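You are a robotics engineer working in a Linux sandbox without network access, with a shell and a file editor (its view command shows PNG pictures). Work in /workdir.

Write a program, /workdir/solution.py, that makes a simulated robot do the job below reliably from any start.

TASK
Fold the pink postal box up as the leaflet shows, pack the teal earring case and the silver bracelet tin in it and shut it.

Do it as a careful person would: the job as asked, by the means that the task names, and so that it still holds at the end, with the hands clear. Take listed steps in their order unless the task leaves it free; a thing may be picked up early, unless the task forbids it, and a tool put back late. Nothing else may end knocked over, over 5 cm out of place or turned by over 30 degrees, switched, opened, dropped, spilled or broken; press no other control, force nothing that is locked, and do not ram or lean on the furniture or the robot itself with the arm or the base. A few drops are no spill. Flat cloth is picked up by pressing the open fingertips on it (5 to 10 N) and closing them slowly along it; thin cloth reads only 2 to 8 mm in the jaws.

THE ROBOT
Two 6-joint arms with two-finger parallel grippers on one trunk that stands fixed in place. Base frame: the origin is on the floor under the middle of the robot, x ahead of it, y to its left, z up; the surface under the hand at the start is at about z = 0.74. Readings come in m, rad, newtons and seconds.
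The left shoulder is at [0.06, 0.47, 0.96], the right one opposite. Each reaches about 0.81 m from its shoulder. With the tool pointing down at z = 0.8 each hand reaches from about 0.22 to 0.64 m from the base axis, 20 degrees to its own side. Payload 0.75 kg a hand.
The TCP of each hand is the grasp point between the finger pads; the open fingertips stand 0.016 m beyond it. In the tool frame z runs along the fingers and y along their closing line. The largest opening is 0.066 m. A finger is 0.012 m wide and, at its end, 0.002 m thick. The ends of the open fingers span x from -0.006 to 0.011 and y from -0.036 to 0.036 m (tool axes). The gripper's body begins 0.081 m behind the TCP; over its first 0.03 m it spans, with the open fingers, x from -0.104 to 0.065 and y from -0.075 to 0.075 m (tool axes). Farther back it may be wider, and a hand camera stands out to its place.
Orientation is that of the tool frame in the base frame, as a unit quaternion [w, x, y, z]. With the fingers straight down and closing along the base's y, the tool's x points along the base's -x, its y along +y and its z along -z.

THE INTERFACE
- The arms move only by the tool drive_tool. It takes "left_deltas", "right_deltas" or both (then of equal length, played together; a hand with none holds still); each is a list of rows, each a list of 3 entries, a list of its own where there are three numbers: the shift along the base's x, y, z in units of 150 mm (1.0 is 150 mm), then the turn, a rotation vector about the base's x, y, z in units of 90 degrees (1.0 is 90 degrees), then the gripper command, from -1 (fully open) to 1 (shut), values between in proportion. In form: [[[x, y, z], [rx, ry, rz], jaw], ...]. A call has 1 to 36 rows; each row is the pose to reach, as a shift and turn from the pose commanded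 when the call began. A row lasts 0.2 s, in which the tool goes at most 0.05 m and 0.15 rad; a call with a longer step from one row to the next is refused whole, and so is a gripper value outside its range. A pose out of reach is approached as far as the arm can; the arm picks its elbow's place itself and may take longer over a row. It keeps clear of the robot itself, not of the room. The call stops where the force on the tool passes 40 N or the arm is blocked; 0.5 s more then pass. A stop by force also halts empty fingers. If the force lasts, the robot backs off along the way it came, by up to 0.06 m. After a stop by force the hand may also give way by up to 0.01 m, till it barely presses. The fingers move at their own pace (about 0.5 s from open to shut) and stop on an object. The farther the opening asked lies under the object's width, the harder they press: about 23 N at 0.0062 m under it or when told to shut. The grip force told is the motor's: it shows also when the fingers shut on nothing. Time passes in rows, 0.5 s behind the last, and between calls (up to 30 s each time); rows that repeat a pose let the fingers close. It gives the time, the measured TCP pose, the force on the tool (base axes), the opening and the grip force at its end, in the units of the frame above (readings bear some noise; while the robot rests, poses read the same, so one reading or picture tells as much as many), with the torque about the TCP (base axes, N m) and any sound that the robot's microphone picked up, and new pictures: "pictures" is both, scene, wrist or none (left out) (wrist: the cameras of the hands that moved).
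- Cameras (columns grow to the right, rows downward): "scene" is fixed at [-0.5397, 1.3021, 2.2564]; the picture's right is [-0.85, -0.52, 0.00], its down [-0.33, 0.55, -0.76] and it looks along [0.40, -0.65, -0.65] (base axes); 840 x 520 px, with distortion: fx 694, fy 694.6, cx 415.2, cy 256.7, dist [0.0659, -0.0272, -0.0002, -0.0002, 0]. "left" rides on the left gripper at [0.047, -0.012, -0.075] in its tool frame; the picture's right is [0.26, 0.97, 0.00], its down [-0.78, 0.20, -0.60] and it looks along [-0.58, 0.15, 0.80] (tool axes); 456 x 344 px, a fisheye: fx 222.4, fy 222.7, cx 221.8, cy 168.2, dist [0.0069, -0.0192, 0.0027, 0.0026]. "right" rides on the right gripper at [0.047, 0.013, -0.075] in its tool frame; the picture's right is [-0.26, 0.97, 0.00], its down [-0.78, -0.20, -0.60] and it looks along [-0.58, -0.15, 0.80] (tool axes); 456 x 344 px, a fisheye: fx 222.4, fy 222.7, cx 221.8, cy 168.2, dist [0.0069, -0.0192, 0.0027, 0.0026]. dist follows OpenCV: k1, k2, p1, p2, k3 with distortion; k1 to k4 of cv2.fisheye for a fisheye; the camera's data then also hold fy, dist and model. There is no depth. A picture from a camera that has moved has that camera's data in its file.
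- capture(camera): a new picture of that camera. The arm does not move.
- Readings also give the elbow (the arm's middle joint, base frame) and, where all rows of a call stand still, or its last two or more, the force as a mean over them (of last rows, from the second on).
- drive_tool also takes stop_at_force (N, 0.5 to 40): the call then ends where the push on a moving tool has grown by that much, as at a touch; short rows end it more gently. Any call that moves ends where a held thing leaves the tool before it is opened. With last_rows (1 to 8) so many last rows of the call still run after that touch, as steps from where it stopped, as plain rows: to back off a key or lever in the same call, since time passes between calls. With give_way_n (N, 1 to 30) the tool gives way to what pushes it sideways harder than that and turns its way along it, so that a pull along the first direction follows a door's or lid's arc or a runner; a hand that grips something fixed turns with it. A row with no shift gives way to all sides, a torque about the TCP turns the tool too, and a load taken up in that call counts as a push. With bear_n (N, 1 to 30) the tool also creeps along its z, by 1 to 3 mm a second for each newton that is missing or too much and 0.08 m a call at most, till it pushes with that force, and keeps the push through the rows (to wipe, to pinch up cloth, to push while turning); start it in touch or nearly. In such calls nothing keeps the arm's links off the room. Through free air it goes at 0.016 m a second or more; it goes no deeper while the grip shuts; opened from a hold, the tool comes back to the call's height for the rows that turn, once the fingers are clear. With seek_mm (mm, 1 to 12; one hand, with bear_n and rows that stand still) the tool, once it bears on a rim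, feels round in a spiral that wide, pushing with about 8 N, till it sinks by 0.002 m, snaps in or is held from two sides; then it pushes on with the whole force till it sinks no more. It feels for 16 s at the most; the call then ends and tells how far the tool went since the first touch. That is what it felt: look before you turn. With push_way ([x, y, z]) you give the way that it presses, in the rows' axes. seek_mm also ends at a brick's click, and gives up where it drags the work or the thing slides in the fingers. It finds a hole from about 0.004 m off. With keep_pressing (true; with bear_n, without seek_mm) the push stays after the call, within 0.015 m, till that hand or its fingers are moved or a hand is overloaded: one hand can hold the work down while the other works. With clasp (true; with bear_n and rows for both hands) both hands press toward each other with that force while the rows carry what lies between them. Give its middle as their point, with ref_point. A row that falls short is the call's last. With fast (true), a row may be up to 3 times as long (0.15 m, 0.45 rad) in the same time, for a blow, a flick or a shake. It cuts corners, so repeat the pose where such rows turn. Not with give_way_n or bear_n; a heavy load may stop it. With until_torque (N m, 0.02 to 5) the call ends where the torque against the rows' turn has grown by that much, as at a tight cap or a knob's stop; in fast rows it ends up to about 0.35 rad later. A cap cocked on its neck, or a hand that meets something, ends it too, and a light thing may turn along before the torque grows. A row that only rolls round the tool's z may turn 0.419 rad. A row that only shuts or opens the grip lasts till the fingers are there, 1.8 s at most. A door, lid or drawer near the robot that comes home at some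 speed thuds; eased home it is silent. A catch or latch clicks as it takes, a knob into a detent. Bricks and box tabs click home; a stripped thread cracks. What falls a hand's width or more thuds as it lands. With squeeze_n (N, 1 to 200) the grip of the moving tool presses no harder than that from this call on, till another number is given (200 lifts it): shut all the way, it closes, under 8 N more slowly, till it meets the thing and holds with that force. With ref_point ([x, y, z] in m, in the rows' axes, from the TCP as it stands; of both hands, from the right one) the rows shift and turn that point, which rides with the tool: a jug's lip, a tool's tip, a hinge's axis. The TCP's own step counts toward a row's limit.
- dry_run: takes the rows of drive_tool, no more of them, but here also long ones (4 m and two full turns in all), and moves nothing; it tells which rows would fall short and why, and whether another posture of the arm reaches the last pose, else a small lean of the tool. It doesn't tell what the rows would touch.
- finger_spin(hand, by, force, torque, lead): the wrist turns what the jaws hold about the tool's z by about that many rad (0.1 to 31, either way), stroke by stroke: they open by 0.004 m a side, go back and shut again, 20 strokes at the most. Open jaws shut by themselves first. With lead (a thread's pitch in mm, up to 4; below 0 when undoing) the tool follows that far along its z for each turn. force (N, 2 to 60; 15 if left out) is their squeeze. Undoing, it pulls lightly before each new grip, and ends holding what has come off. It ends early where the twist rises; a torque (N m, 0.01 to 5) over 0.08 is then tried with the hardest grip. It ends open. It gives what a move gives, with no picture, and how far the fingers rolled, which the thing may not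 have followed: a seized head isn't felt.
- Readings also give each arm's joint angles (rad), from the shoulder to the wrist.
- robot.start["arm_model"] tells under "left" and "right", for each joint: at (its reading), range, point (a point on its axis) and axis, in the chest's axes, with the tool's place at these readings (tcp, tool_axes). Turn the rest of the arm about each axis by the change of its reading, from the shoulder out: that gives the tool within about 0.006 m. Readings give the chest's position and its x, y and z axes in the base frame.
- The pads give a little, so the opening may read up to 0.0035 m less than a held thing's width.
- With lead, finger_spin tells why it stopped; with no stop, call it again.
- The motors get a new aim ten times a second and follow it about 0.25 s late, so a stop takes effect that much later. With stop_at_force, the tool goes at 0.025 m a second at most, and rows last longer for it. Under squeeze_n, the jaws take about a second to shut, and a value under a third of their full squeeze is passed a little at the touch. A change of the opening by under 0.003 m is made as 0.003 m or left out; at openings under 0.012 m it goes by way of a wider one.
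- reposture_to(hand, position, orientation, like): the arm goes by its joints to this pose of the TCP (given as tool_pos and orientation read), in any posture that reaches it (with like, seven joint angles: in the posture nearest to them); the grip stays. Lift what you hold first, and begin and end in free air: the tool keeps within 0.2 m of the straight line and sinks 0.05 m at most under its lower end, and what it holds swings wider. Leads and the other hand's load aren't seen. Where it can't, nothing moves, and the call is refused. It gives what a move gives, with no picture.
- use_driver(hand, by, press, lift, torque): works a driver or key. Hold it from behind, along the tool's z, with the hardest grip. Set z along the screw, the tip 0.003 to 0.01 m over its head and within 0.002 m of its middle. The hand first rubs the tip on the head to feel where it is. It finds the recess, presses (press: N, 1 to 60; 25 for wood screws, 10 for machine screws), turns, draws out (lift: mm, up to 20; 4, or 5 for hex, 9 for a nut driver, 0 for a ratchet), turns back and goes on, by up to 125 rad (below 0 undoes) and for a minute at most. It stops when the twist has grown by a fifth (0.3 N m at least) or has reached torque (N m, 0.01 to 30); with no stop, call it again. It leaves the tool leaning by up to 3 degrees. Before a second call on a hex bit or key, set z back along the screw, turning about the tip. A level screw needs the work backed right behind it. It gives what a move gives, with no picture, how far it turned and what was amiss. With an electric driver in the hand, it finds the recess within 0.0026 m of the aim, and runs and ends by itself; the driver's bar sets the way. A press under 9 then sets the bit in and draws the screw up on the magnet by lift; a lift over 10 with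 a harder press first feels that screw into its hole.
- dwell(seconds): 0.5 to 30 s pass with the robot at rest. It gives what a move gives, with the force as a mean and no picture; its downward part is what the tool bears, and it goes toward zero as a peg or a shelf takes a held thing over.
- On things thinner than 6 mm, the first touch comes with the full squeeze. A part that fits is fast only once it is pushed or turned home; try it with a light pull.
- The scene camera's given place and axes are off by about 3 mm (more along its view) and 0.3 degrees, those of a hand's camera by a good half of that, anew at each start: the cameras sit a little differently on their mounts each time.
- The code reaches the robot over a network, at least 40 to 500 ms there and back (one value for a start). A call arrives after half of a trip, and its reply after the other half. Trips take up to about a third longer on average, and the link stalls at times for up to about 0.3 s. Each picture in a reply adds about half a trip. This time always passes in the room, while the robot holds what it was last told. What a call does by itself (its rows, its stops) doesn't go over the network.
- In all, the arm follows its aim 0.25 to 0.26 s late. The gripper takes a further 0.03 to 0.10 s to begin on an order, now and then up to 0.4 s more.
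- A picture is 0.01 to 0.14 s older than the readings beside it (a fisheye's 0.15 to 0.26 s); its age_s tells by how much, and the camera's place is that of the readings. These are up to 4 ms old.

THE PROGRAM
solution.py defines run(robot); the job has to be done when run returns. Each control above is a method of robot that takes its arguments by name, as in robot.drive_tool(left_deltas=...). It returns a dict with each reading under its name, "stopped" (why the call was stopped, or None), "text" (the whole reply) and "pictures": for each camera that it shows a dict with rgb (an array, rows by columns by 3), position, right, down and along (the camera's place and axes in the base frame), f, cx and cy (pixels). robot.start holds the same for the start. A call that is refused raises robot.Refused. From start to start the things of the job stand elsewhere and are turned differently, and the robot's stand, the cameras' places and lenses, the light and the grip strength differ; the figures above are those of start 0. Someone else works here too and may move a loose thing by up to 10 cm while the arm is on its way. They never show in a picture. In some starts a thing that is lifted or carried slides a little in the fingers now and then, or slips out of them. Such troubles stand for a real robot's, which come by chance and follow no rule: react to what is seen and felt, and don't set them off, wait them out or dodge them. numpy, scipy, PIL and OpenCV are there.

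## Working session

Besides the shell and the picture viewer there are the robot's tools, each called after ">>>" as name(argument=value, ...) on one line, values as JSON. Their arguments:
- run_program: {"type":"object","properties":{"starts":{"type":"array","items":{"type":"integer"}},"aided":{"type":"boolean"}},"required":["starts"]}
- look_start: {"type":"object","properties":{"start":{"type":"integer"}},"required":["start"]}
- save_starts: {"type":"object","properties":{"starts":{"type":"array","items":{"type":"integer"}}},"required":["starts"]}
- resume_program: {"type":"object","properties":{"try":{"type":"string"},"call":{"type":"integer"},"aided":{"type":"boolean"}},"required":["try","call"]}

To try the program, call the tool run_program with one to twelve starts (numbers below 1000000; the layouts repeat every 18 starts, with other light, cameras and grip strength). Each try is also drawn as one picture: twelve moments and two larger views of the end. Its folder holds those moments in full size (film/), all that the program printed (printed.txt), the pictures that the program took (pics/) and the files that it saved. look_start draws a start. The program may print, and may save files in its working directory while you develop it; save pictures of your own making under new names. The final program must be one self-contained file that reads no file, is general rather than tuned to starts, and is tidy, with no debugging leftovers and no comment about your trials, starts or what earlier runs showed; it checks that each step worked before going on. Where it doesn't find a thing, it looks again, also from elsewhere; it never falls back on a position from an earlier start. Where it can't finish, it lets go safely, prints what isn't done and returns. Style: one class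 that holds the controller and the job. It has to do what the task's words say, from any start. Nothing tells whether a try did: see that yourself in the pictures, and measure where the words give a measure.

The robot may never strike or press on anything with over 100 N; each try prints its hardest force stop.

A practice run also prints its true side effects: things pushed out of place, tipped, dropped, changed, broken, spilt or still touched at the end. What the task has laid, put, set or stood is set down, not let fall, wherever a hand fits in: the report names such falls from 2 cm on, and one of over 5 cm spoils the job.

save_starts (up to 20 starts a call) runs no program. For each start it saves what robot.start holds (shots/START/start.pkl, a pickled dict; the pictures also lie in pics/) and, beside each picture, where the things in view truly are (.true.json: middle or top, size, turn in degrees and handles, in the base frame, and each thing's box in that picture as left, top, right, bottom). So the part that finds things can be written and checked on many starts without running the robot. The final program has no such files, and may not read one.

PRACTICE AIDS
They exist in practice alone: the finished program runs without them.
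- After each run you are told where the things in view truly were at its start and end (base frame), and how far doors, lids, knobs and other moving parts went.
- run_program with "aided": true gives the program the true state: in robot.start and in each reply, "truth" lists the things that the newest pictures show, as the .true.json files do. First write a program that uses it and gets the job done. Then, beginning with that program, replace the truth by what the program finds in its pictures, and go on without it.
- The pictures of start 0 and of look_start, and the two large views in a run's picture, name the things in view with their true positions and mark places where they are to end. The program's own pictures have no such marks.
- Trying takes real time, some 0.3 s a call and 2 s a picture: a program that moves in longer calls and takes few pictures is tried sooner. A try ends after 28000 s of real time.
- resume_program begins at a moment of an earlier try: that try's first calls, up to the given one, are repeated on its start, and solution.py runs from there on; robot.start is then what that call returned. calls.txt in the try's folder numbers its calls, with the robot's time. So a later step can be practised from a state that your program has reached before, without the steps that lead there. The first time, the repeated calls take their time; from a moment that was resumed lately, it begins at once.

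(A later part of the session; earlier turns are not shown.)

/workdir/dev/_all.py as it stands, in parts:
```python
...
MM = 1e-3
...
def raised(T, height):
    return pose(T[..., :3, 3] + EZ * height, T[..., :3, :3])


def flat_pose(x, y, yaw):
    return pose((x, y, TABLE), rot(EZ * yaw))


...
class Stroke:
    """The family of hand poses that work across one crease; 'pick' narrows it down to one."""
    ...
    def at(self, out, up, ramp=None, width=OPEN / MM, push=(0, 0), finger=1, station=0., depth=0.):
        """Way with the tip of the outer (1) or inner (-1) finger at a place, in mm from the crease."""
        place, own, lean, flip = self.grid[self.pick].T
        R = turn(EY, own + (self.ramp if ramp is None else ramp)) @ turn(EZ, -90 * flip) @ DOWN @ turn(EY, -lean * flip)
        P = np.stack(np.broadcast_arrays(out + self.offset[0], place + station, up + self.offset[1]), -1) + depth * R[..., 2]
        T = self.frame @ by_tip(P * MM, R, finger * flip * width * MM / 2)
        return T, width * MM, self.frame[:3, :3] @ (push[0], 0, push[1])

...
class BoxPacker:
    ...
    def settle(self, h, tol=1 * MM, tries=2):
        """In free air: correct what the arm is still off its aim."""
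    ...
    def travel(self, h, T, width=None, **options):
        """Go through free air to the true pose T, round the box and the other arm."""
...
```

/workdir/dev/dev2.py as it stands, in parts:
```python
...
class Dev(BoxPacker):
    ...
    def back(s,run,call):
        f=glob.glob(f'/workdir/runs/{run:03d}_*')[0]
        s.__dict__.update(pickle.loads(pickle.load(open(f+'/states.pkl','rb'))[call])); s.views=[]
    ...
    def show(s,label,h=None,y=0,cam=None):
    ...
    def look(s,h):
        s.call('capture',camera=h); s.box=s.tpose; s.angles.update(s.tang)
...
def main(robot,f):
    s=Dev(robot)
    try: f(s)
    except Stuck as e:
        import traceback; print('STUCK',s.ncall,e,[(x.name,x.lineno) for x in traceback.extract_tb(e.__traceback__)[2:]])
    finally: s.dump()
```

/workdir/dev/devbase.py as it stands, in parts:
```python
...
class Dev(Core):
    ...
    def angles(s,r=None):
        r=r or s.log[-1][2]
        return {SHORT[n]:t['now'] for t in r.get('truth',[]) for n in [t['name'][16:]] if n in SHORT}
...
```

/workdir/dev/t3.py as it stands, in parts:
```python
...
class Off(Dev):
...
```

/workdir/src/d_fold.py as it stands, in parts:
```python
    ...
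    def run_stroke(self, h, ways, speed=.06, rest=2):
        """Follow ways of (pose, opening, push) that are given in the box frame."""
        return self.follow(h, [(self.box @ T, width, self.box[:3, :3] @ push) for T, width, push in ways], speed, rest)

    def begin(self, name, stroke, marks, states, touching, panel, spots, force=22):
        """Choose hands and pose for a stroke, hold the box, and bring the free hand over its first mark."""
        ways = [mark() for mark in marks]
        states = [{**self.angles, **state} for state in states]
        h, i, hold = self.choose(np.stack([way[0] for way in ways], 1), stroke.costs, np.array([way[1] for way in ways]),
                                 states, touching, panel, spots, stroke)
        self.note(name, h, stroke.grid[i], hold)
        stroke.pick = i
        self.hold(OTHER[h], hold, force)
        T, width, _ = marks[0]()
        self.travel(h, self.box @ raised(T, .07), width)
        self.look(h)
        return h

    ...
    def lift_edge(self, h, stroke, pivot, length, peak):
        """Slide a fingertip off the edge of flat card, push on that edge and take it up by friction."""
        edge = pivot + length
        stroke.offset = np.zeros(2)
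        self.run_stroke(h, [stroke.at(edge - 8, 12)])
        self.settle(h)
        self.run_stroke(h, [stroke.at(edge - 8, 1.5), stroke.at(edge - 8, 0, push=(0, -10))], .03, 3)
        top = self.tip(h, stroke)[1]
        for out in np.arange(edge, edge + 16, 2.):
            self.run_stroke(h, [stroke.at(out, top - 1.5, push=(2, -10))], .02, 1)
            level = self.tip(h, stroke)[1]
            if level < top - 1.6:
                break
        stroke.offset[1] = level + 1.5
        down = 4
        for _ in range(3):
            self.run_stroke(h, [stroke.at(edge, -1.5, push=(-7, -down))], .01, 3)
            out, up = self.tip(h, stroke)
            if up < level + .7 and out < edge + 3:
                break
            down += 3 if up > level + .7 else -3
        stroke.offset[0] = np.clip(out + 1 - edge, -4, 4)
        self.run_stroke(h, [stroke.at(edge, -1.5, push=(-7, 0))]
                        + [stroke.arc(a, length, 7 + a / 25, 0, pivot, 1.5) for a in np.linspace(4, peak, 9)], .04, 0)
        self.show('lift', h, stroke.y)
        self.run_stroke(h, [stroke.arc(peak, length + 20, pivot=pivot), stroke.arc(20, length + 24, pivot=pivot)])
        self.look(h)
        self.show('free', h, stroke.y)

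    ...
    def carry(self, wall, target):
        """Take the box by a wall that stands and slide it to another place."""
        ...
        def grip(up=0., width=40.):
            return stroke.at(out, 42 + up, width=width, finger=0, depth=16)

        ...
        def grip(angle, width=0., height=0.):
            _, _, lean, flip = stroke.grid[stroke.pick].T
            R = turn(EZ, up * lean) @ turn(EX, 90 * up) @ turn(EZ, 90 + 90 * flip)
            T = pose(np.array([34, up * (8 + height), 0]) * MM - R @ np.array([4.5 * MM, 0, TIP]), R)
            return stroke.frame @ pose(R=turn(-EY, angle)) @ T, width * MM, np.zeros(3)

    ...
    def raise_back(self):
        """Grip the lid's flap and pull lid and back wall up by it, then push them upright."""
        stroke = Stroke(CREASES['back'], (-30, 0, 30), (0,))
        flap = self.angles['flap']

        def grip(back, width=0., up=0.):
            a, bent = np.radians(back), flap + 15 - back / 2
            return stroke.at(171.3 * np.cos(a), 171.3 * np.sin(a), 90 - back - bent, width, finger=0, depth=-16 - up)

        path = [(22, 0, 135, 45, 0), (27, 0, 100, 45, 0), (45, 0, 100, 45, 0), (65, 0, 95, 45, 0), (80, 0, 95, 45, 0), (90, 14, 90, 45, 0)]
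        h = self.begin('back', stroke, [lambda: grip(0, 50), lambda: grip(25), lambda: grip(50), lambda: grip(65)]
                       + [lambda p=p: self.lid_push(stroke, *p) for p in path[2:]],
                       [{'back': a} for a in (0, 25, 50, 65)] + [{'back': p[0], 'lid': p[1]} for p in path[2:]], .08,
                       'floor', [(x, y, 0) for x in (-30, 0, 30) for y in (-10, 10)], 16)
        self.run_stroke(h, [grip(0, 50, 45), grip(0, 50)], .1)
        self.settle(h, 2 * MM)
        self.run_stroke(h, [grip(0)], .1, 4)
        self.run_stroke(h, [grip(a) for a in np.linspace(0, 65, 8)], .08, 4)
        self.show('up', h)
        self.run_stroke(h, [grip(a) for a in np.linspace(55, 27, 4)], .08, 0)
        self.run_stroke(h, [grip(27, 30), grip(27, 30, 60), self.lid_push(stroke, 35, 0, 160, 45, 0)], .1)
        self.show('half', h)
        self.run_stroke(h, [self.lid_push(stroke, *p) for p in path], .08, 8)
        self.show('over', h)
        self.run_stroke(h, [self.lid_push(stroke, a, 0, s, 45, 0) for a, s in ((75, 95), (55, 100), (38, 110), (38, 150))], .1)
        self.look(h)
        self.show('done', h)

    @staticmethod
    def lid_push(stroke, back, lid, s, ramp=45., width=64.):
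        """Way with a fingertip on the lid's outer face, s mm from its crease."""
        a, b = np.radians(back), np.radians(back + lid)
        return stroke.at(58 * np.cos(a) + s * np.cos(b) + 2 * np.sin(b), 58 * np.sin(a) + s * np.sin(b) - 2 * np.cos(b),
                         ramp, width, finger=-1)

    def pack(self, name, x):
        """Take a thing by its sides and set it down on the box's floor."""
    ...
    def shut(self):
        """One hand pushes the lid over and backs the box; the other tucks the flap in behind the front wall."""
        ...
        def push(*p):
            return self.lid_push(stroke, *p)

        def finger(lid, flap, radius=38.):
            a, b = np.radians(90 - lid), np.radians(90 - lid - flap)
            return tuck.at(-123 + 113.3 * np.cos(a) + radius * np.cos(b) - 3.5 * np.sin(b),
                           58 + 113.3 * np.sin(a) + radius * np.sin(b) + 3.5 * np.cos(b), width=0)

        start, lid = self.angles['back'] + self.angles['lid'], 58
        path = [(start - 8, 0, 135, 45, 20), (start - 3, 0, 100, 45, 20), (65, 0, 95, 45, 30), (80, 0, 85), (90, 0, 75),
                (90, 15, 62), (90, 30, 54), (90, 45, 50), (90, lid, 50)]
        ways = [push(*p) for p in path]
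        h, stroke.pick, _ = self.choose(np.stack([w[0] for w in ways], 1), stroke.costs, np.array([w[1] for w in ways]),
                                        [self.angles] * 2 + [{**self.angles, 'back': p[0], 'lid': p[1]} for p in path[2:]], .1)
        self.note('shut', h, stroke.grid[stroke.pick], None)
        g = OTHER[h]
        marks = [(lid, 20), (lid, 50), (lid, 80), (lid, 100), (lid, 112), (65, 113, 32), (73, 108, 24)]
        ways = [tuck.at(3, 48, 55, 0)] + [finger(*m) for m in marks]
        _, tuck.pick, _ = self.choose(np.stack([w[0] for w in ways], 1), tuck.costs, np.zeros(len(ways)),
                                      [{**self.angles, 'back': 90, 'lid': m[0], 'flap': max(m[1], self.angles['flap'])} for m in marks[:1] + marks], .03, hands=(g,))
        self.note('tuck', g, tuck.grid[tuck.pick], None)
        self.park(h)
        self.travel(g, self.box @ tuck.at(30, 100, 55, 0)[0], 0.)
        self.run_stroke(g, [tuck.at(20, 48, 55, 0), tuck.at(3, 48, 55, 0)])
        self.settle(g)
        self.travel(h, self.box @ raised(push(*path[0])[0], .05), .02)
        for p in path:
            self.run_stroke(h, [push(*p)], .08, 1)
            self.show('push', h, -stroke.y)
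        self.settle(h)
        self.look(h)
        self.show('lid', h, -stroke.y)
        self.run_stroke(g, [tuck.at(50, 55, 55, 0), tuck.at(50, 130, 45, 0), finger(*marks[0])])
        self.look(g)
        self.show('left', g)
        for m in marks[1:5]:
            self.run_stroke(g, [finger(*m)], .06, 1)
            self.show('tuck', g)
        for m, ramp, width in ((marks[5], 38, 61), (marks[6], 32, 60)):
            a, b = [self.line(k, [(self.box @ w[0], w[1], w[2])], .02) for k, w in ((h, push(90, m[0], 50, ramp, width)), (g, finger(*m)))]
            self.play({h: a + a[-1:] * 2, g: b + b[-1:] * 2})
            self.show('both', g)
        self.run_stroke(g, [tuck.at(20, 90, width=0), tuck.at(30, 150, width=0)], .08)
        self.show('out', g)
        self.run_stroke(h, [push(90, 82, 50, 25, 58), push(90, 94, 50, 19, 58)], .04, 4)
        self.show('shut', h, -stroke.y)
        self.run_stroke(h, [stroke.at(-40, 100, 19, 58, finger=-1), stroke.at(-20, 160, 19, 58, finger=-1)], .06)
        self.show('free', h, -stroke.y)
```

```bash
cd /workdir; cat > solution.py <<'EOF'
import sys; sys.path.insert(0,'/workdir/dev')
from dev2 import *
def job(s):
    s.back(43,548)
    s.carry('front',flat_pose(.39,-.02,np.pi)); s.raise_back(); s.pack('case',36); s.pack('tin',-36); s.shut()
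def run(robot): main(robot,job)
EOF
ls runs | tail -3; cat dev/viz.py dev/t3.py dev/trace.py
```

```text
042_start3
043_start3
044_start3
# usage: viz.py run views call call ...   views: letters of x (Y-Z), y (X-Z), z (top), p (oblique)
from dev2 import *
import util
def finger(s,w):
    sec=[(16,-1,10,2),(0,-3,12,5),(-20,-14,21,13),(-57,-28,31,25),(-75,-28,31,25)]
    return [np.array([(x,s*(w/2+y),z) for z,a,b,t in sec[i:i+2] for x in(a,b) for y in(0,t)])*MM for i in range(len(sec)-1)]
def draw(e,view,size=(420,300),sc=1.15,c=(0,30,55)):
    _,_,r,d=e; im=np.full((size[1],size[0],3),255,np.uint8); B=inv(d['tpose'])
    V={'x':np.array([[0,1,0],[0,0,1],[1,0,0.]]),'y':np.array([[1,0,0],[0,0,1],[0,-1,0.]]),'z':np.array([[0,1,0],[-1,0,0],[0,0,1.]])}
    V['p']=turn(EX,35)@V['x']@turn(EZ,30)
    V=V[view]; c=np.array(c)*MM
    def uv(P): Q=(P-c)@V.T; return np.c_[size[0]/2+Q[:,0]*1000*sc,size[1]/2-Q[:,1]*1000*sc],Q[:,2].mean()
    polys=[]
    for n,F in panel_frames(d['tang']).items():
        O=OUTLINES[n]; P=np.vstack([apply(F,np.c_[O,np.full(len(O),z)]) for z in(-CARD/2,CARD/2)])
        polys.append((*uv(P),(255,150,170) if 'ear' not in n and 'wing' not in n else (250,200,90)))
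    for h,col in(('left',(60,90,220)),('right',(40,170,60))):
        T=B@d['tool'][h]; w=r.get(h+'_grip_width',0.066)*1000 if h+'_grip_width' in r else d.get('w',{}).get(h,.066)*1000
        for s in(1,-1):
            for P in finger(s,w): polys.append((*uv(apply(T,P)),col))
        polys.append((*uv(apply(T,np.array(list(product((-38,30),(-75,75),(-81,-111))))*MM)),col))
    for u,z,col in sorted(polys,key=lambda p:p[1]):
        H=cv2.convexHull(np.int32(u*16)); o=im.copy(); cv2.fillConvexPoly(o,H,col,cv2.LINE_AA,4); im=cv2.addWeighted(o,.45,im,.55,0)
        cv2.polylines(im,[H],True,tuple(int(x*.5) for x in col),1,cv2.LINE_AA,4)
    cv2.putText(im,f"{d['n']} {view}",(4,14),0,.5,(0,0,0),1,cv2.LINE_AA)
    return im
if __name__=='__main__':
    log,_=util.load(glob.glob(f'/workdir/runs/{int(sys.argv[1]):03d}_*')[0]); views=sys.argv[2]
    w={}
    for e in log[1:]:
        for h in HANDS:
            if h+'_grip_width' in e[2]: w[h]=e[2][h+'_grip_width']
        e[3]['w']=dict(w)
    E={e[3]['n']:e for e in log[1:]}; calls=[int(a) for a in sys.argv[3:] if ',' not in a]
    kw={}
    for a in sys.argv[3:]:
        if ',' in a: v=[float(x) for x in a.split(',')]; kw=dict(c=v[:3],sc=v[3])
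    util.sheet('viz',[draw(E[n],v,**kw) for n in calls for v in views],cols=3 if len(views)!=2 else 4 if len(calls)>3 else 2)
from dev2 import *
class Off(Dev):
    def __init__(s,run,call): s.back(run,call)
    def hold(s,*a): raise SystemExit
    def choose(s,paths,costs,widths,states,touching,*a,**k):
        for h in HANDS:
            T=s.box@paths; q=s.ik(h,T); pc=s.posture_cost(q); c=costs+s.judge(h,T,widths,states,touching); i=np.argmin(c)
            P,r=s.balls(h,T[i:i+1],widths); far=np.r_[BALLS[:,2]<TIP-touching,[True]*3]
            print(h,'best',c[i].round(1),a[2].grid[i] if len(a)>2 else '','posture',pc[i].round(1),'card',[round(1000*s.card_clearance(P[:,k,far],r[far],st)[0]) for k,st in enumerate(states)],'room',(s.room_clearance(P,r)[0]*1000).round(),'\n',q[i].round(2))
        return super().choose(paths,costs,widths,states,touching,*a,**k)
if __name__=='__main__':
    s=Off(43,548)
    try: s.raise_back()
    except Stuck: print(s.planned[0])
# usage: trace.py run first last [hand]
from dev2 import *
import util
log,_=util.load(glob.glob(f'/workdir/runs/{int(sys.argv[1]):03d}_*')[0])
for name,k,r,d in log[1:]:
    if int(sys.argv[2])<=d['n']<=int(sys.argv[3]) and name!='capture':
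        txt=f"{d['n']} {name[:5]}"
        for h in HANDS:
            if h+'_deltas' in k or k.get('hand')==h:
                T=inv(d['tpose'])@d['tool'][h]; w=r[h+'_grip_width']; x=(4.5-5.5*np.tanh(8*T[2,0]))*MM
                txt+=f" {h[0]} n{len(k.get(h+'_deltas',[]))} +{(apply(T,[x,w/2,TIP])*1000).round(1)} -{(apply(T,[x,-w/2,TIP])*1000).round(1)} F{(d['tpose'][:3,:3].T@r[h+'_contact_force']).round(0)}"
        print(txt)
```

>>> resume_program(try="043_start3", call=548, aided=true)

```text
start 3: the program ran to its end; ended at 1100 s after 82 calls; force stops 0; side effects: none; picture: runs/045_start3/film.png
truly, at the start (base frame, m): pink postal box middle [0.387, 0.05, 0.741], turned 160.0 degrees; teal earring case middle [0.391, -0.354, 0.757], turned 170.0 degrees; pink postal box inside top [0.387, 0.048, 0.743], turned 160.0 degrees; silver bracelet tin middle [0.366, -0.441, 0.757], turned 164.0 degrees; pink postal box back wall middle [0.356, -0.035, 0.741], turned to -0.0 degrees (shut 90.0, open 0.0); grey order pad middle [0.378, -0.398, 0.744], turned 164.0 degrees; pink postal box right side middle [0.279, 0.09, 0.741], turned to -0.0 degrees (shut 90.0, open 0.0); pink postal box right back ear middle [0.248, 0.008, 0.741], turned to 0.0 degrees (shut 90.0, open 0.0); pink postal box front wall middle [0.419, 0.135, 0.741], turned to -0.0 degrees (shut 90.0, open 0.0); pink postal box left side middle [0.496, 0.01, 0.741], turned to -0.0 degrees (shut 90.0, open 0.0); pink postal box lid flap middle [0.298, -0.191, 0.741], turned to -0.0 degrees (shut 90.0, open 0.0); pink postal box lid middle [0.326, -0.115, 0.741], turned to -0.0 degrees (shut 90.0, open 0.0); pink postal box right front ear middle [0.309, 0.172, 0.741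], turned to -0.0 degrees (shut 90.0, open 0.0); pink postal box left back ear middle [0.465, -0.072, 0.741], turned to 0.0 degrees (shut 90.0, open 0.0); pink postal box wall top middle [0.43, 0.165, 0.741], turned to -0.0 degrees (shut 90.0, open 0.0); pink postal box left lid wing middle [0.421, -0.154, 0.741], turned to 0.0 degrees (shut 90.0, open 0.0)
truly, at the end (base frame, m): pink postal box middle [0.387, -0.013, 0.741], turned -179.0 degrees; teal earring case middle [0.352, -0.015, 0.752], turned -180.0 degrees; pink postal box inside top [0.387, -0.014, 0.743], turned -179.0 degrees; silver bracelet tin middle [0.422, -0.018, 0.752], turned -105.0 degrees; pink postal box wall top middle [0.386, 0.046, 0.799], turned to 91.3 degrees (shut 90.0, open 0.0); pink postal box front wall middle [0.386, 0.049, 0.771], turned to 89.5 degrees (shut 90.0, open 0.0); pink postal box inner wall middle [0.386, 0.042, 0.771], turned to 88.0 degrees (shut 90.0, open 0.0); pink postal box left front ear middle [0.444, 0.046, 0.771], turned to 89.6 degrees (shut 90.0, open 0.0); pink postal box right front ear middle [0.329, 0.045, 0.771], turned to 89.6 degrees (shut 90.0, open 0.0); pink postal box left side middle [0.474, -0.012, 0.771], turned to 89.3 degrees (shut 90.0, open 0.0); pink postal box right side middle [0.3, -0.014, 0.771], turned to 89.3 degrees (shut 90.0, open 0.0); pink postal box left back ear middle [0.445, -0.073, 0.771], turned to 85.0 degrees (shut 90.0, open 0.0); pink postal box right back ear middle [0.33, -0.074, 0.771], turned to 84.6 degrees (shut 90.0, open 0.0); pink postal box back wall middle [0.388, -0.099, 0.757], turned to 31.2 degrees (shut 90.0, open 0.0); pink postal box left lid wing middle [0.467, -0.146, 0.83], turned to 99.0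 degrees (shut 90.0, open 0.0); pink postal box lid middle [0.388, -0.161, 0.815], turned to 18.4 degrees (shut 90.0, open 0.0)
truly, parts that move: pink postal box back wall turns from 90 (shut) to 0 (open) degrees: -0 at the start, -0.7 to 72.3 on the way, 31.2 at the end; pink postal box right side turns from 90 (shut) to 0 (open) degrees: -0 at the start, -0 to 89.3 on the way, 89.3 at the end; pink postal box right back ear turns from 90 (shut) to 0 (open) degrees: 0 at the start, 0 to 88.4 on the way, 84.6 at the end; pink postal box front wall turns from 90 (shut) to 0 (open) degrees: -0 at the start, -0 to 89.6 on the way, 89.5 at the end; pink postal box left side turns from 90 (shut) to 0 (open) degrees: -0 at the start, -0 to 89.3 on the way, 89.3 at the end; pink postal box lid flap turns from 90 (shut) to 0 (open) degrees: -0 at the start, -0 to 67.4 on the way, 48.6 at the end; pink postal box lid turns from 90 (shut) to 0 (open) degrees: -0 at the start, -0.1 to 39.2 on the way, 18.4 at the end; pink postal box right front ear turns from 90 (shut) to 0 (open) degrees: -0 at the start, -0 to 89.6 on the way, 89.6 at the end
PLAN carry left [ 0.  0.  0. -1.] cost 0.0 
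moved #560 box 0,0,0.0 s+=89 eB+=84 front=90 s-=89 flap=53 eF+=90 eB-=83 top=91 w-=99 inner=88 w+=96 eF-=90 | l [ -3.7 -57.4  86.8] F[-5.  6. -1.] w41
PLAN back right [ 0.  0. 15. -1.] cost 1.8 hold [-30.  11.] z[-0.1  0.4 -0.9]
up    #574 box 1,-0,0.1 back=60 eB+=88 flap=32 lid=9 eB-=87 | r [ -3.1 131.  171.8] F[ 6.  6. -6.] w2
half  #577 box 1,-1,0.2 back=23 eB+=85 flap=52 lid=0 eB-=85 | r [ -0.4 241.2 125.5] F[-2. -1. -1.] w0
over  #579 box 0,-4,1.5 back=72 eB+=88 flap=49 lid=39 eB-=88 | r [ -1.6  47.2 148.9] F[-6. -3.  1.] w0
done  #582 box 0,0,0.0 back=32 eB+=85 lid=19 eB-=85 | r [  5.7 229.8 128.8] F[-0. -0. -0.] w0
PLAN pack right [180.  90.   0.] cost 0.5 
grip  #591 box -0,1,-0.1  | r [  6.4 343.6  10.4] F[ 0. -0. -1.] w52
up    #593 box -0,1,-0.1  | r [  5.1 342.7 101.7] F[ 2.  1. -1.] w52
down  #601 box -0,1,-0.1  | r [36.8  2.3  6.4] F[3. 6. 1.] w52
done  #605 box 0,0,0.0 back=31 | r [ 36.1   2.7 127.1] F[-1. -1. -1.] w64
PLAN pack right [285. 270.  10.] cost 1.0 
grip  #611 box 0,-0,-0.0  | r [ 26.3 430.5  10.8] F[ 5.  0. -2.] w54
up    #613 box 0,-0,-0.0  | r [ 24.2 430.7 102.3] F[-0.  0. -2.] w54
down  #621 box 0,0,-0.0  | r [-34.1   6.1   6.2] F[5. 9. 1.] w53
done  #625 box 0,0,0.0  | r [-35.6   3.1 124. ] F[-5. -7. -1.] w64
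PLAN shut right [ 0.  0.  0. -1.] cost 0.0 
PLAN tuck left [ 0. 25.  0.  1.] cost 11.6 
STUCK 630 the hand does not get to its place [('shut', 822), ('settle', 384)]
```

```bash
cd /workdir/dev; python3 trace.py 45 625 631; python3 viz.py 45 xp 627 630
```

```text
626 drive r n32 +[ 47.2 351.6 273.9] -[ 47.9 415.2 272.8] F[ 1. -1.  0.]
627 drive l n23 +[  1.5 -91.1  97.8] -[  1.5 -91.1  97.8] F[ 3. -2.  1.]
628 drive l n9 +[-11.7 -70.8  57.3] -[-11.7 -70.8  57.3] F[ 6. -9. 12.]
629 drive l n3 +[-12.2 -69.9  57.1] -[-12.2 -69.9  57.1] F[  1. -11.  17.]
630 drive l n3 +[-11.7 -69.8  57.2] -[-11.7 -69.8  57.2] F[ -0. -12.  21.]
```

View /workdir/pics/viz.png

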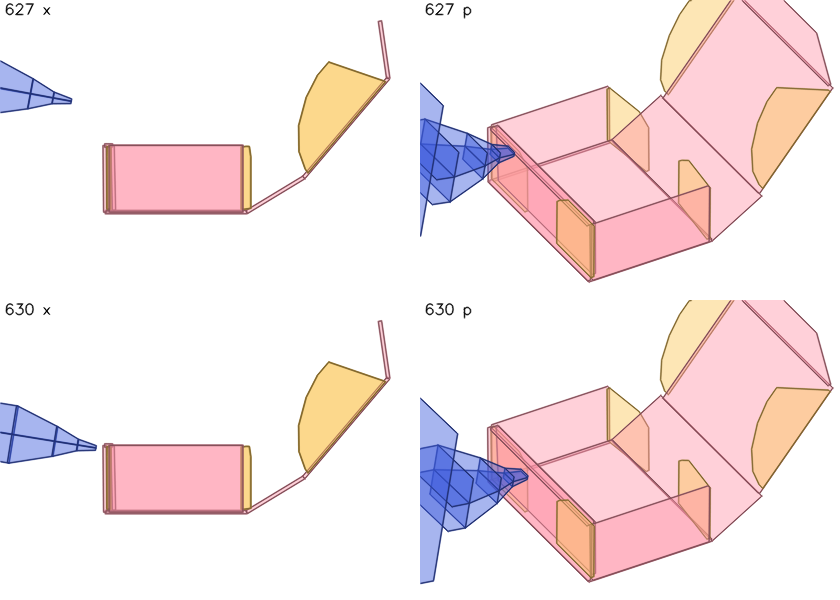

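```bash
cd /workdir; python3 - <<'EOF'
p='src/d_fold.py'; s=open(p).read()
s=s.replace("ways = [tuck.at(3, 48, 55, 0)] + [finger(*m) for m in marks]","ways = [tuck.at(3, 48, 15, 0)] + [finger(*m) for m in marks]")
s=s.replace("tuck.at(30, 100, 55, 0)[0]","tuck.at(30, 100, 15, 0)[0]").replace("[tuck.at(20, 48, 55, 0), tuck.at(3, 48, 55, 0)]","[tuck.at(20, 48, 15, 0), tuck.at(3, 48, 15, 0)]")
s=s.replace("[tuck.at(50, 55, 55, 0), tuck.at(50, 130, 45, 0), finger(*marks[0])]","[tuck.at(50, 55, 15, 0), tuck.at(70, 130, 0, 0), finger(*marks[0])]")
open(p,'w').write(s)
EOF
cat > solution.py <<'EOF'
import sys; sys.path.insert(0,'/workdir/dev')
from dev2 import *
def job(s):
    s.back(45,625)
    s.shut()
def run(robot): main(robot,job)
EOF
cat runs/045_start3/calls.txt | tail -8
```

```text
623 1081.9 s drive_tool
624 1082.1 s capture
625 1082.4 s capture
626 1089.6 s drive_tool
627 1095.0 s drive_tool
628 1097.5 s drive_tool
629 1098.8 s drive_tool
630 1100.0 s drive_tool
```

>>> resume_program(try="045_start3", call=625, aided=true)

```text
start 3: the program ran to its end; ended at 1119 s after 26 calls; force stops 0; side effects: post box front is still touched; post box lid is still touched; picture: runs/046_start3/film.png
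truly, at the start (base frame, m): pink postal box middle [0.387, 0.05, 0.741], turned 160.0 degrees; teal earring case middle [0.391, -0.354, 0.757], turned 170.0 degrees; pink postal box inside top [0.387, 0.048, 0.743], turned 160.0 degrees; silver bracelet tin middle [0.366, -0.441, 0.757], turned 164.0 degrees; pink postal box back wall middle [0.356, -0.035, 0.741], turned to -0.0 degrees (shut 90.0, open 0.0); grey order pad middle [0.378, -0.398, 0.744], turned 164.0 degrees; pink postal box right side middle [0.279, 0.09, 0.741], turned to -0.0 degrees (shut 90.0, open 0.0); pink postal box right back ear middle [0.248, 0.008, 0.741], turned to 0.0 degrees (shut 90.0, open 0.0); pink postal box front wall middle [0.419, 0.135, 0.741], turned to -0.0 degrees (shut 90.0, open 0.0); pink postal box left side middle [0.496, 0.01, 0.741], turned to -0.0 degrees (shut 90.0, open 0.0); pink postal box lid flap middle [0.298, -0.191, 0.741], turned to -0.0 degrees (shut 90.0, open 0.0); pink postal box lid middle [0.326, -0.115, 0.741], turned to -0.0 degrees (shut 90.0, open 0.0); pink postal box right front ear middle [0.309, 0.172, 0.741], turned to -0.0 degrees (shut 90.0, open 0.0); pink postal box left back ear middle [0.465, -0.072, 0.741], turned to 0.0 degrees (shut 90.0, open 0.0); pink postal box wall top middle [0.43, 0.165, 0.741], turned to -0.0 degrees (shut 90.0, open 0.0); pink postal box left lid wing middle [0.421, -0.154, 0.741], turned to 0.0 degrees (shut 90.0, open 0.0)
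truly, at the end (base frame, m): pink postal box middle [0.398, 0.006, 0.76], turned -179.0 degrees; pink postal box inside top [0.398, 0.004, 0.761], turned -179.0 degrees; pink postal box lid middle [0.399, -0.068, 0.796], turned to 120.9 degrees (shut 90.0, open 0.0); pink postal box front wall middle [0.397, 0.056, 0.806], turned to 90.4 degrees (shut 90.0, open 0.0); pink postal box inner wall middle [0.397, 0.05, 0.804], turned to 87.9 degrees (shut 90.0, open 0.0); pink postal box wall top middle [0.397, 0.044, 0.832], turned to 91.4 degrees (shut 90.0, open 0.0); pink postal box left lid wing middle [0.461, -0.061, 0.794], turned to 165.1 degrees (shut 90.0, open 0.0); pink postal box back wall middle [0.399, -0.081, 0.749], turned to 32.3 degrees (shut 90.0, open 0.0); pink postal box right front ear middle [0.339, 0.052, 0.805], turned to 90.0 degrees (shut 90.0, open 0.0); pink postal box left back ear middle [0.459, -0.043, 0.774], turned to 118.8 degrees (shut 90.0, open 0.0); pink postal box lid flap middle [0.398, -0.003, 0.833], turned to 48.6 degrees (shut 90.0, open 0.0); pink postal box right lid wing middle [0.327, -0.054, 0.785], turned to 118.0 degrees (shut 90.0, open 0.0); pink postal box right back ear middle [0.32, -0.032, 0.778], turned to 163.2 degrees (shut 90.0, open 0.0); pink postal box left side middle [0.484, 0.0, 0.787], turned to 91.1 degrees (shut 90.0, open 0.0); pink postal box right side middle [0.311, -0.004, 0.787], turned to 89.6 degrees (shut 90.0, open 0.0); leaflet middle [0.683, -0.132, 0.873], turned -91.0 degrees
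truly, parts that move: pink postal box back wall turns from 90 (shut) to 0 (open) degrees: -0 at the start, -0.7 to 72.3 on the way, 32.3 at the end; pink postal box right side turns from 90 (shut) to 0 (open) degrees: -0 at the start, -0 to 89.6 on the way, 89.6 at the end; pink postal box right back ear turns from 90 (shut) to 0 (open) degrees: 0 at the start, 0 to 163.2 on the way, 163.2 at the end; pink postal box front wall turns from 90 (shut) to 0 (open) degrees: -0 at the start, -0 to 90.4 on the way, 90.4 at the end; pink postal box left side turns from 90 (shut) to 0 (open) degrees: -0 at the start, -0 to 91.1 on the way, 91.1 at the end; pink postal box lid flap turns from 90 (shut) to 0 (open) degrees: -0 at the start, -0 to 67.4 on the way, 48.6 at the end; pink postal box lid turns from 90 (shut) to 0 (open) degrees: -0 at the start, -0.1 to 120.9 on the way, 120.9 at the end; pink postal box right front ear turns from 90 (shut) to 0 (open) degrees: -0 at the start, -0 to 90.7 on the way, 90 at the end
PLAN shut right [ 0.  0.  0. -1.] cost 0.0 
PLAN tuck left [ 0. 35.  0.  1.] cost 0.1 
push  #633 box 0,-0,-0.0 back=31 s+=89 eB+=85 front=90 s-=89 flap=49 lid=18 eF+=90 eB-=85 top=91 w-=99 inner=88 w+=96 eF-=90 | r [  0.8 192.5 141.6] F[-2.  0.  4.] w20
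push  #635 box -1,-2,0.6 t8 lid=30 | r [ -0.4 162.1 131.5] F[6. 6. 5.] w20
push  #637 box -1,-2,0.8 t7 back=42 eB+=86 lid=42 | r [  0.8 120.6 157.2] F[ 1.  3. -1.] w30
push  #639 box -1,-3,0.8 t5 back=38 lid=67 | r [  0.4  92.  145.4] F[5. 4. 4.] w65
push  #641 box -1,-5,1.5 eB+=87 front=90 lid=75 eF+=91 eB-=93 | r [  0.5  67.3 143. ] F[6. 5. 8.] w65
push  #643 box -1,-4,1.4 back=40 eB+=125 front=90 s-=91 lid=84 eF+=90 eB-=121 w-=119 w+=116 | r [ -0.5  50.8 124.5] F[3. 3. 4.] w64
push  #645 box -1,-4,1.4 back=47 eB+=128 lid=87 eB-=122 w-=130 w+=126 | r [ -2.   40.4 113.2] F[6. 6. 7.] w65
push  #647 box -6,-6,1.0 t3 back=43 eB+=133 front=90 lid=103 w-=145 w+=136 | r [ -1.9  39.8 103.6] F[ 7. 11. 11.] w64
push  #649 box -9,-10,0.9 t3 back=39 eB+=154 lid=118 w-=165 w+=137 | r [-2.3 39.4 97. ] F[ 7. 15. 16.] w64
STUCK 651 the hand does not get to its place [('shut', 827), ('settle', 384)]
```

```bash
cd /workdir; python3 - <<'EOF'
p='src/d_fold.py'; s=open(p).read()
a=s.index("        path = [(22, 0, 135"); b=s.index("    @staticmethod\n    def lid_push")
s=s[:a]+'''        marks = (0, 30, 60, 90)
        h = self.begin('back', stroke, [lambda a=a: grip(a, 50 * (a == 0)) for a in marks], [{'back': a} for a in marks], .08,
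                       'floor', [(x, y, 0) for x in (-30, 0, 30) for y in (-10, 10)], 16)
        self.run_stroke(h, [grip(0, 50, 45), grip(0, 50)], .1)
        self.settle(h, 2 * MM)
        self.run_stroke(h, [grip(0)], .1, 4)
        self.run_stroke(h, [grip(a) for a in np.linspace(0, 93, 12)], .08, 8)
        self.show('up', h)
        self.run_stroke(h, [grip(a) for a in np.linspace(80, 45, 4)], .08, 0)
        self.run_stroke(h, [grip(45, 30), grip(45, 30, 60)], .1)
        self.look(h)
        self.show('done', h)

'''+s[b:]
s=s.replace('''"""Grip the lid's flap and pull lid and back wall up by it, then push them upright."""''','''"""Grip the lid's flap and pull the back wall upright by it."""''')
a=s.index("        start, lid = self.angles['back'] + self"); b=s.index("        ways = [push(*p) for p in path]")
s=s[:a]+'''        back, bent, lid = self.angles['back'], self.angles['lid'], 58
        path = [(back - 15, bent, 75, 62), (back - 8, bent, 48, 62), (65, bent + 2, 48, 60), (80, bent + 6, 49, 57),
                (90, 18, 50, 53), (91, 32, 50, 50), (91, 45, 51, 47), (91, lid, 51, 42)]
'''+s[b:]
s=s.replace("self.travel(h, self.box @ raised(push(*path[0])[0], .05), .02)","self.travel(h, self.box @ push(*path[0])[0], .064)")
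s=s.replace("tuck.at(3, 48, 15, 0)","tuck.at(3, 51, 15, 0)").replace("tuck.at(20, 48, 15, 0)","tuck.at(20, 51, 15, 0)")
s=s.replace("""        self.settle(h)
        self.look(h)
        self.show('lid'""","""        self.look(h)
        self.show('lid'""")
open(p,'w').write(s)
EOF
cat > solution.py <<'EOF'
import sys; sys.path.insert(0,'/workdir/dev')
from dev2 import *
def job(s):
    s.back(45,560)
    s.raise_back(); s.pack('case',36); s.pack('tin',-36); s.shut()
def run(robot): main(robot,job)
EOF
```

```text
(no output)
```

>>> resume_program(try="045_start3", call=560, aided=true)

```text
start 3: the program ran to its end; ended at 985 s after 11 calls; force stops 1, the hardest at 41 N; side effects: post box is still touched; picture: runs/047_start3/film.png
truly, at the start (base frame, m): pink postal box middle [0.387, 0.05, 0.741], turned 160.0 degrees; teal earring case middle [0.391, -0.354, 0.757], turned 170.0 degrees; pink postal box inside top [0.387, 0.048, 0.743], turned 160.0 degrees; silver bracelet tin middle [0.366, -0.441, 0.757], turned 164.0 degrees; pink postal box back wall middle [0.356, -0.035, 0.741], turned to -0.0 degrees (shut 90.0, open 0.0); grey order pad middle [0.378, -0.398, 0.744], turned 164.0 degrees; pink postal box right side middle [0.279, 0.09, 0.741], turned to -0.0 degrees (shut 90.0, open 0.0); pink postal box right back ear middle [0.248, 0.008, 0.741], turned to 0.0 degrees (shut 90.0, open 0.0); pink postal box front wall middle [0.419, 0.135, 0.741], turned to -0.0 degrees (shut 90.0, open 0.0); pink postal box left side middle [0.496, 0.01, 0.741], turned to -0.0 degrees (shut 90.0, open 0.0); pink postal box lid flap middle [0.298, -0.191, 0.741], turned to -0.0 degrees (shut 90.0, open 0.0); pink postal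 box lid middle [0.326, -0.115, 0.741], turned to -0.0 degrees (shut 90.0, open 0.0); pink postal box right front ear middle [0.309, 0.172, 0.741], turned to -0.0 degrees (shut 90.0, open 0.0); pink postal box left back ear middle [0.465, -0.072, 0.741], turned to 0.0 degrees (shut 90.0, open 0.0); pink postal box wall top middle [0.43, 0.165, 0.741], turned to -0.0 degrees (shut 90.0, open 0.0); pink postal box left lid wing middle [0.421, -0.154, 0.741], turned to 0.0 degrees (shut 90.0, open 0.0)
truly, at the end (base frame, m): pink postal box middle [0.386, -0.017, 0.741], turned 180.0 degrees; teal earring case middle [0.389, -0.357, 0.757], turned 171.0 degrees; pink postal box inside top [0.386, -0.019, 0.743], turned 180.0 degrees; silver bracelet tin middle [0.365, -0.443, 0.757], turned 165.0 degrees; pink postal box lid flap middle [0.385, -0.265, 0.761], turned to 53.0 degrees (shut 90.0, open 0.0); pink postal box left side middle [0.473, -0.018, 0.771], turned to 89.3 degrees (shut 90.0, open 0.0); pink postal box left back ear middle [0.443, -0.079, 0.771], turned to 83.3 degrees (shut 90.0, open 0.0); pink postal box inner wall middle [0.386, 0.037, 0.771], turned to 88.0 degrees (shut 90.0, open 0.0); pink postal box left front ear middle [0.443, 0.041, 0.771], turned to 89.6 degrees (shut 90.0, open 0.0); pink postal box lid middle [0.386, -0.194, 0.742], turned to -0.1 degrees (shut 90.0, open 0.0); pink postal box front wall middle [0.386, 0.044, 0.771], turned to 89.5 degrees (shut 90.0, open 0.0); pink postal box wall top middle [0.386, 0.041, 0.799], turned to 91.3 degrees (shut 90.0, open 0.0); pink postal box back wall middle [0.386, -0.108, 0.742], turned to 0.0 degrees (shut 90.0, open 0.0); pink postal box left lid wing middle [0.464, -0.197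, 0.762], turned to 99.0 degrees (shut 90.0, open 0.0); pink postal box right back ear middle [0.328, -0.079, 0.771], turned to 83.9 degrees (shut 90.0, open 0.0); pink postal box right lid wing middle [0.306, -0.197, 0.762], turned to 95.8 degrees (shut 90.0, open 0.0)
truly, parts that move: pink postal box back wall turns from 90 (shut) to 0 (open) degrees: -0 at the start, -0.7 to 0.1 on the way, 0 at the end; pink postal box right side turns from 90 (shut) to 0 (open) degrees: -0 at the start, -0 to 89.3 on the way, 89.3 at the end; pink postal box right back ear turns from 90 (shut) to 0 (open) degrees: 0 at the start, 0 to 84 on the way, 83.9 at the end; pink postal box front wall turns from 90 (shut) to 0 (open) degrees: -0 at the start, -0 to 89.6 on the way, 89.5 at the end; pink postal box left side turns from 90 (shut) to 0 (open) degrees: -0 at the start, -0 to 89.3 on the way, 89.3 at the end; pink postal box lid flap turns from 90 (shut) to 0 (open) degrees: -0 at the start, -0 to 53 on the way, 53 at the end; pink postal box lid turns from 90 (shut) to 0 (open) degrees: -0 at the start, -0.1 to 0.2 on the way, -0.1 at the end; pink postal box right front ear turns from 90 (shut) to 0 (open) degrees: -0 at the start, -0 to 89.6 on the way, 89.6 at the end
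PLAN back right [ 30.   0. -45.   1.] cost 6.2 hold [-30.  11.] z[-0.1  0.4 -0.9]
   >> 571 stops so far: 1, the hardest at 41 N
   >> 571 stopped in row 2 (right hand): the force on the tool passed its limit at 41 N (the readings are from after the stop); the commanded pose is now the me
STUCK 571 stopped in row 2 (right hand): the force on the tool passed its limit at 41 N (the readings are from after the stop); the commanded pose is now the measured one [('raise_back', 739), ('settle', 382), ('play', 326)]
```

```bash
cd /workdir; python3 - <<'EOF'
p='src/d_fold.py'; s=open(p).read()
s=s.replace("marks = (0, 30, 60, 90)","marks = (0, 30, 55, 78)").replace("np.linspace(0, 93, 12)","np.linspace(0, 80, 12)")
s=s.replace("np.linspace(80, 45, 4)","np.linspace(70, 38, 4)").replace("[grip(45, 30), grip(45, 30, 60)]","[grip(38, 30), grip(38, 30, 60)]")
s=s.replace("stroke = Stroke(CREASES['back'], (-30, 0, 30), (0,))\n        flap","stroke = Stroke(CREASES['back'], (-20, 0, 20), (0,), (-25, -12, 0, 12, 25))\n        flap")
open(p,'w').write(s)
EOF
cd dev; cat > t4.py <<'EOF'
from t3 import *
s=Off(45,560)
try: s.raise_back()
except Stuck: print(s.planned[0])
EOF
python3 t4.py
```

```text
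left best 170.7 [ 0.  0.  0. -1.] posture [170.7  82.1  54.2  45.7] card [48, 46, 47, 52] room [102. 159. 195. 211.] 
 [[ 1.18  1.38  0.2  -0.15  1.92  1.15]
 [ 1.14  1.25  0.2  -0.05  1.8   1.13]
 [ 1.08  1.16  0.2   0.05  1.7   1.09]
 [ 1.    1.1   0.2   0.16  1.59  1.02]]
right best 0.1 [20.  0.  0. -1.] posture [0. 0. 0. 0.] card [48, 46, 47, 52] room [146. 176. 209. 225.] 
 [[ 0.36  0.49  2.    0.66  0.61 -0.18]
 [ 0.55  0.35  1.8   0.13  0.93  0.47]
 [ 0.73  0.45  1.42 -0.08  1.33  0.75]
 [ 0.88  0.76  0.84 -0.19  1.78  0.86]]
PLAN back right [20.  0.  0. -1.] cost 0.4 hold [-9. 12.] z[-0.2  0.3 -0.9]
```

>>> resume_program(try="045_start3", call=560, aided=true)

```text
start 3: the program ran to its end; ended at 1063 s after 59 calls; force stops 0; side effects: none; picture: runs/048_start3/film.png
truly, at the start (base frame, m): pink postal box middle [0.387, 0.05, 0.741], turned 160.0 degrees; teal earring case middle [0.391, -0.354, 0.757], turned 170.0 degrees; pink postal box inside top [0.387, 0.048, 0.743], turned 160.0 degrees; silver bracelet tin middle [0.366, -0.441, 0.757], turned 164.0 degrees; pink postal box back wall middle [0.356, -0.035, 0.741], turned to -0.0 degrees (shut 90.0, open 0.0); grey order pad middle [0.378, -0.398, 0.744], turned 164.0 degrees; pink postal box right side middle [0.279, 0.09, 0.741], turned to -0.0 degrees (shut 90.0, open 0.0); pink postal box right back ear middle [0.248, 0.008, 0.741], turned to 0.0 degrees (shut 90.0, open 0.0); pink postal box front wall middle [0.419, 0.135, 0.741], turned to -0.0 degrees (shut 90.0, open 0.0); pink postal box left side middle [0.496, 0.01, 0.741], turned to -0.0 degrees (shut 90.0, open 0.0); pink postal box lid flap middle [0.298, -0.191, 0.741], turned to -0.0 degrees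 (shut 90.0, open 0.0); pink postal box lid middle [0.326, -0.115, 0.741], turned to -0.0 degrees (shut 90.0, open 0.0); pink postal box right front ear middle [0.309, 0.172, 0.741], turned to -0.0 degrees (shut 90.0, open 0.0); pink postal box left back ear middle [0.465, -0.072, 0.741], turned to 0.0 degrees (shut 90.0, open 0.0); pink postal box wall top middle [0.43, 0.165, 0.741], turned to -0.0 degrees (shut 90.0, open 0.0); pink postal box left lid wing middle [0.421, -0.154, 0.741], turned to 0.0 degrees (shut 90.0, open 0.0)
truly, at the end (base frame, m): pink postal box middle [0.386, -0.018, 0.741], turned -179.0 degrees; teal earring case middle [0.349, -0.022, 0.752], turned -179.0 degrees; pink postal box inside top [0.386, -0.019, 0.743], turned -179.0 degrees; silver bracelet tin middle [0.421, -0.022, 0.752], turned -105.0 degrees; pink postal box wall top middle [0.385, 0.041, 0.799], turned to 91.3 degrees (shut 90.0, open 0.0); pink postal box left side middle [0.473, -0.017, 0.771], turned to 89.3 degrees (shut 90.0, open 0.0); pink postal box left back ear middle [0.444, -0.078, 0.771], turned to 84.9 degrees (shut 90.0, open 0.0); pink postal box left front ear middle [0.443, 0.041, 0.771], turned to 89.6 degrees (shut 90.0, open 0.0); pink postal box inner wall middle [0.385, 0.037, 0.771], turned to 88.0 degrees (shut 90.0, open 0.0); pink postal box front wall middle [0.385, 0.044, 0.771], turned to 89.5 degrees (shut 90.0, open 0.0); pink postal box right back ear middle [0.329, -0.08, 0.771], turned to 83.6 degrees (shut 90.0, open 0.0); pink postal box back wall middle [0.387, -0.105, 0.755], turned to 27.9 degrees (shut 90.0, open 0.0); pink postal box right side middle [0.299, -0.018, 0.771], turned to 89.3 degrees (shut 90.0, open 0.0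); pink postal box left lid wing middle [0.466, -0.173, 0.815], turned to 99.0 degrees (shut 90.0, open 0.0); pink postal box lid middle [0.387, -0.181, 0.795], turned to -0.2 degrees (shut 90.0, open 0.0); pink postal box right lid wing middle [0.307, -0.174, 0.815], turned to 95.7 degrees (shut 90.0, open 0.0)
truly, parts that move: pink postal box back wall turns from 90 (shut) to 0 (open) degrees: -0 at the start, -0 to 75.4 on the way, 27.9 at the end; pink postal box right side turns from 90 (shut) to 0 (open) degrees: -0 at the start, -0 to 89.3 on the way, 89.3 at the end; pink postal box right back ear turns from 90 (shut) to 0 (open) degrees: 0 at the start, 0 to 88.6 on the way, 83.6 at the end; pink postal box front wall turns from 90 (shut) to 0 (open) degrees: -0 at the start, -0 to 89.5 on the way, 89.5 at the end; pink postal box left side turns from 90 (shut) to 0 (open) degrees: -0 at the start, -0 to 89.3 on the way, 89.3 at the end; pink postal box lid flap turns from 90 (shut) to 0 (open) degrees: -0 at the start, -0 to 67.3 on the way, 47.6 at the end; pink postal box lid turns from 90 (shut) to 0 (open) degrees: -0 at the start, -0.2 to 8.1 on the way, -0.2 at the end; pink postal box right front ear turns from 90 (shut) to 0 (open) degrees: -0 at the start, -0 to 89.6 on the way, 89.6 at the end
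PLAN back right [20.  0.  0. -1.] cost 0.4 hold [-9. 12.] z[-0.2  0.3 -0.9]
up    #572 box 1,0,-0.0 back=75 s+=89 eB+=89 front=90 s-=89 flap=25 lid=8 eF+=90 eB-=89 top=91 w-=99 inner=88 w+=96 eF-=90 | r [-19.8  85.7 184.6] F[-6. -7.  3.] w2
done  #576 box 0,0,-0.0 back=33 eB+=85 flap=48 lid=1 eB-=85 | r [-19.5 201.7 184.4] F[ 0. -1. -1.] w30
PLAN pack right [180.  90.   0.] cost 0.5 
grip  #584 box -0,0,-0.1  | r [ -4.8 338.1   9.9] F[-0.  1.  1.] w52
up    #586 box -0,0,-0.1  | r [ -5.8 336.7 101.3] F[-1. -1. -1.] w52
down  #594 box -0,-0,-0.1  | r [37.3  6.3  5.2] F[1. 2. 4.] w52
done  #598 box 0,0,-0.0 back=28 eB+=84 | r [ 35.8   3.4 122.6] F[-3. -6.  0.] w63
PLAN pack right [285. 270.  10.] cost 0.9 
grip  #605 box 0,-0,-0.0  | r [ 26.3 425.3  10.3] F[4. 1. 3.] w53
up    #607 box 0,-0,-0.0  | r [ 23.1 424.6 100.7] F[-1.  0. -1.] w53
down  #615 box 0,-0,-0.0  | r [-34.4   5.1   6.4] F[5. 8. 3.] w53
done  #619 box 0,0,-0.0  | r [-35.1   3.3 123.3] F[ 2.  2. -1.] w64
STUCK 619 no way for the hands to get at the box [('shut', 804), ('choose', 491)]
```

```bash
cd /workdir; python3 - <<'EOF'
p='src/d_fold.py'; s=open(p).read()
s=s.replace("def lid_push(stroke, back, lid, s, ramp=45., width=64.):","def lid_push(stroke, back, lid, s, ramp=45., width=0.):")
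a=s.index("        path = [(back - 15, bent"); b=s.index("        ways = [push(*p) for p in path]")
s=s[:a]+'''        path = [(back - 10, bent, 135, 50), (back - 8, bent, 98, 55), (45, bent, 80, 55), (60, bent + 2, 52, 55), (75, bent + 4, 37, 55),
                (90, bent + 6, 34, 50), (91, 25, 33, 45), (91, 45, 33, 40), (91, lid, 33, 35)]
'''+s[b:]
s=s.replace("self.travel(h, self.box @ push(*path[0])[0], .064)","self.travel(h, self.box @ push(*path[0])[0], 0.)")
s=s.replace("((marks[5], 38, 61), (marks[6], 32, 60))","((marks[5], 32, 0), (marks[6], 30, 0))").replace("push(90, m[0], 50, ramp, width)","push(91, m[0], 33, ramp, width)")
s=s.replace("[push(90, 82, 50, 25, 58), push(90, 94, 50, 19, 58)]","[push(91, 82, 35, 25), push(91, 96, 40, 20), push(91, 94, 80, 20)]")
s=s.replace("[stroke.at(-40, 100, 19, 58, finger=-1), stroke.at(-20, 160, 19, 58, finger=-1)]","[stroke.at(-80, 100, 20, 0), stroke.at(-20, 160, 20, 0)]")
s=s.replace("h, -stroke.y)","h)")
open(p,'w').write(s)
EOF
cat > solution.py <<'EOF'
import sys; sys.path.insert(0,'/workdir/dev')
from dev2 import *
def job(s):
    s.back(48,619)
    s.shut()
def run(robot): main(robot,job)
EOF
```

```text
(no output)
```

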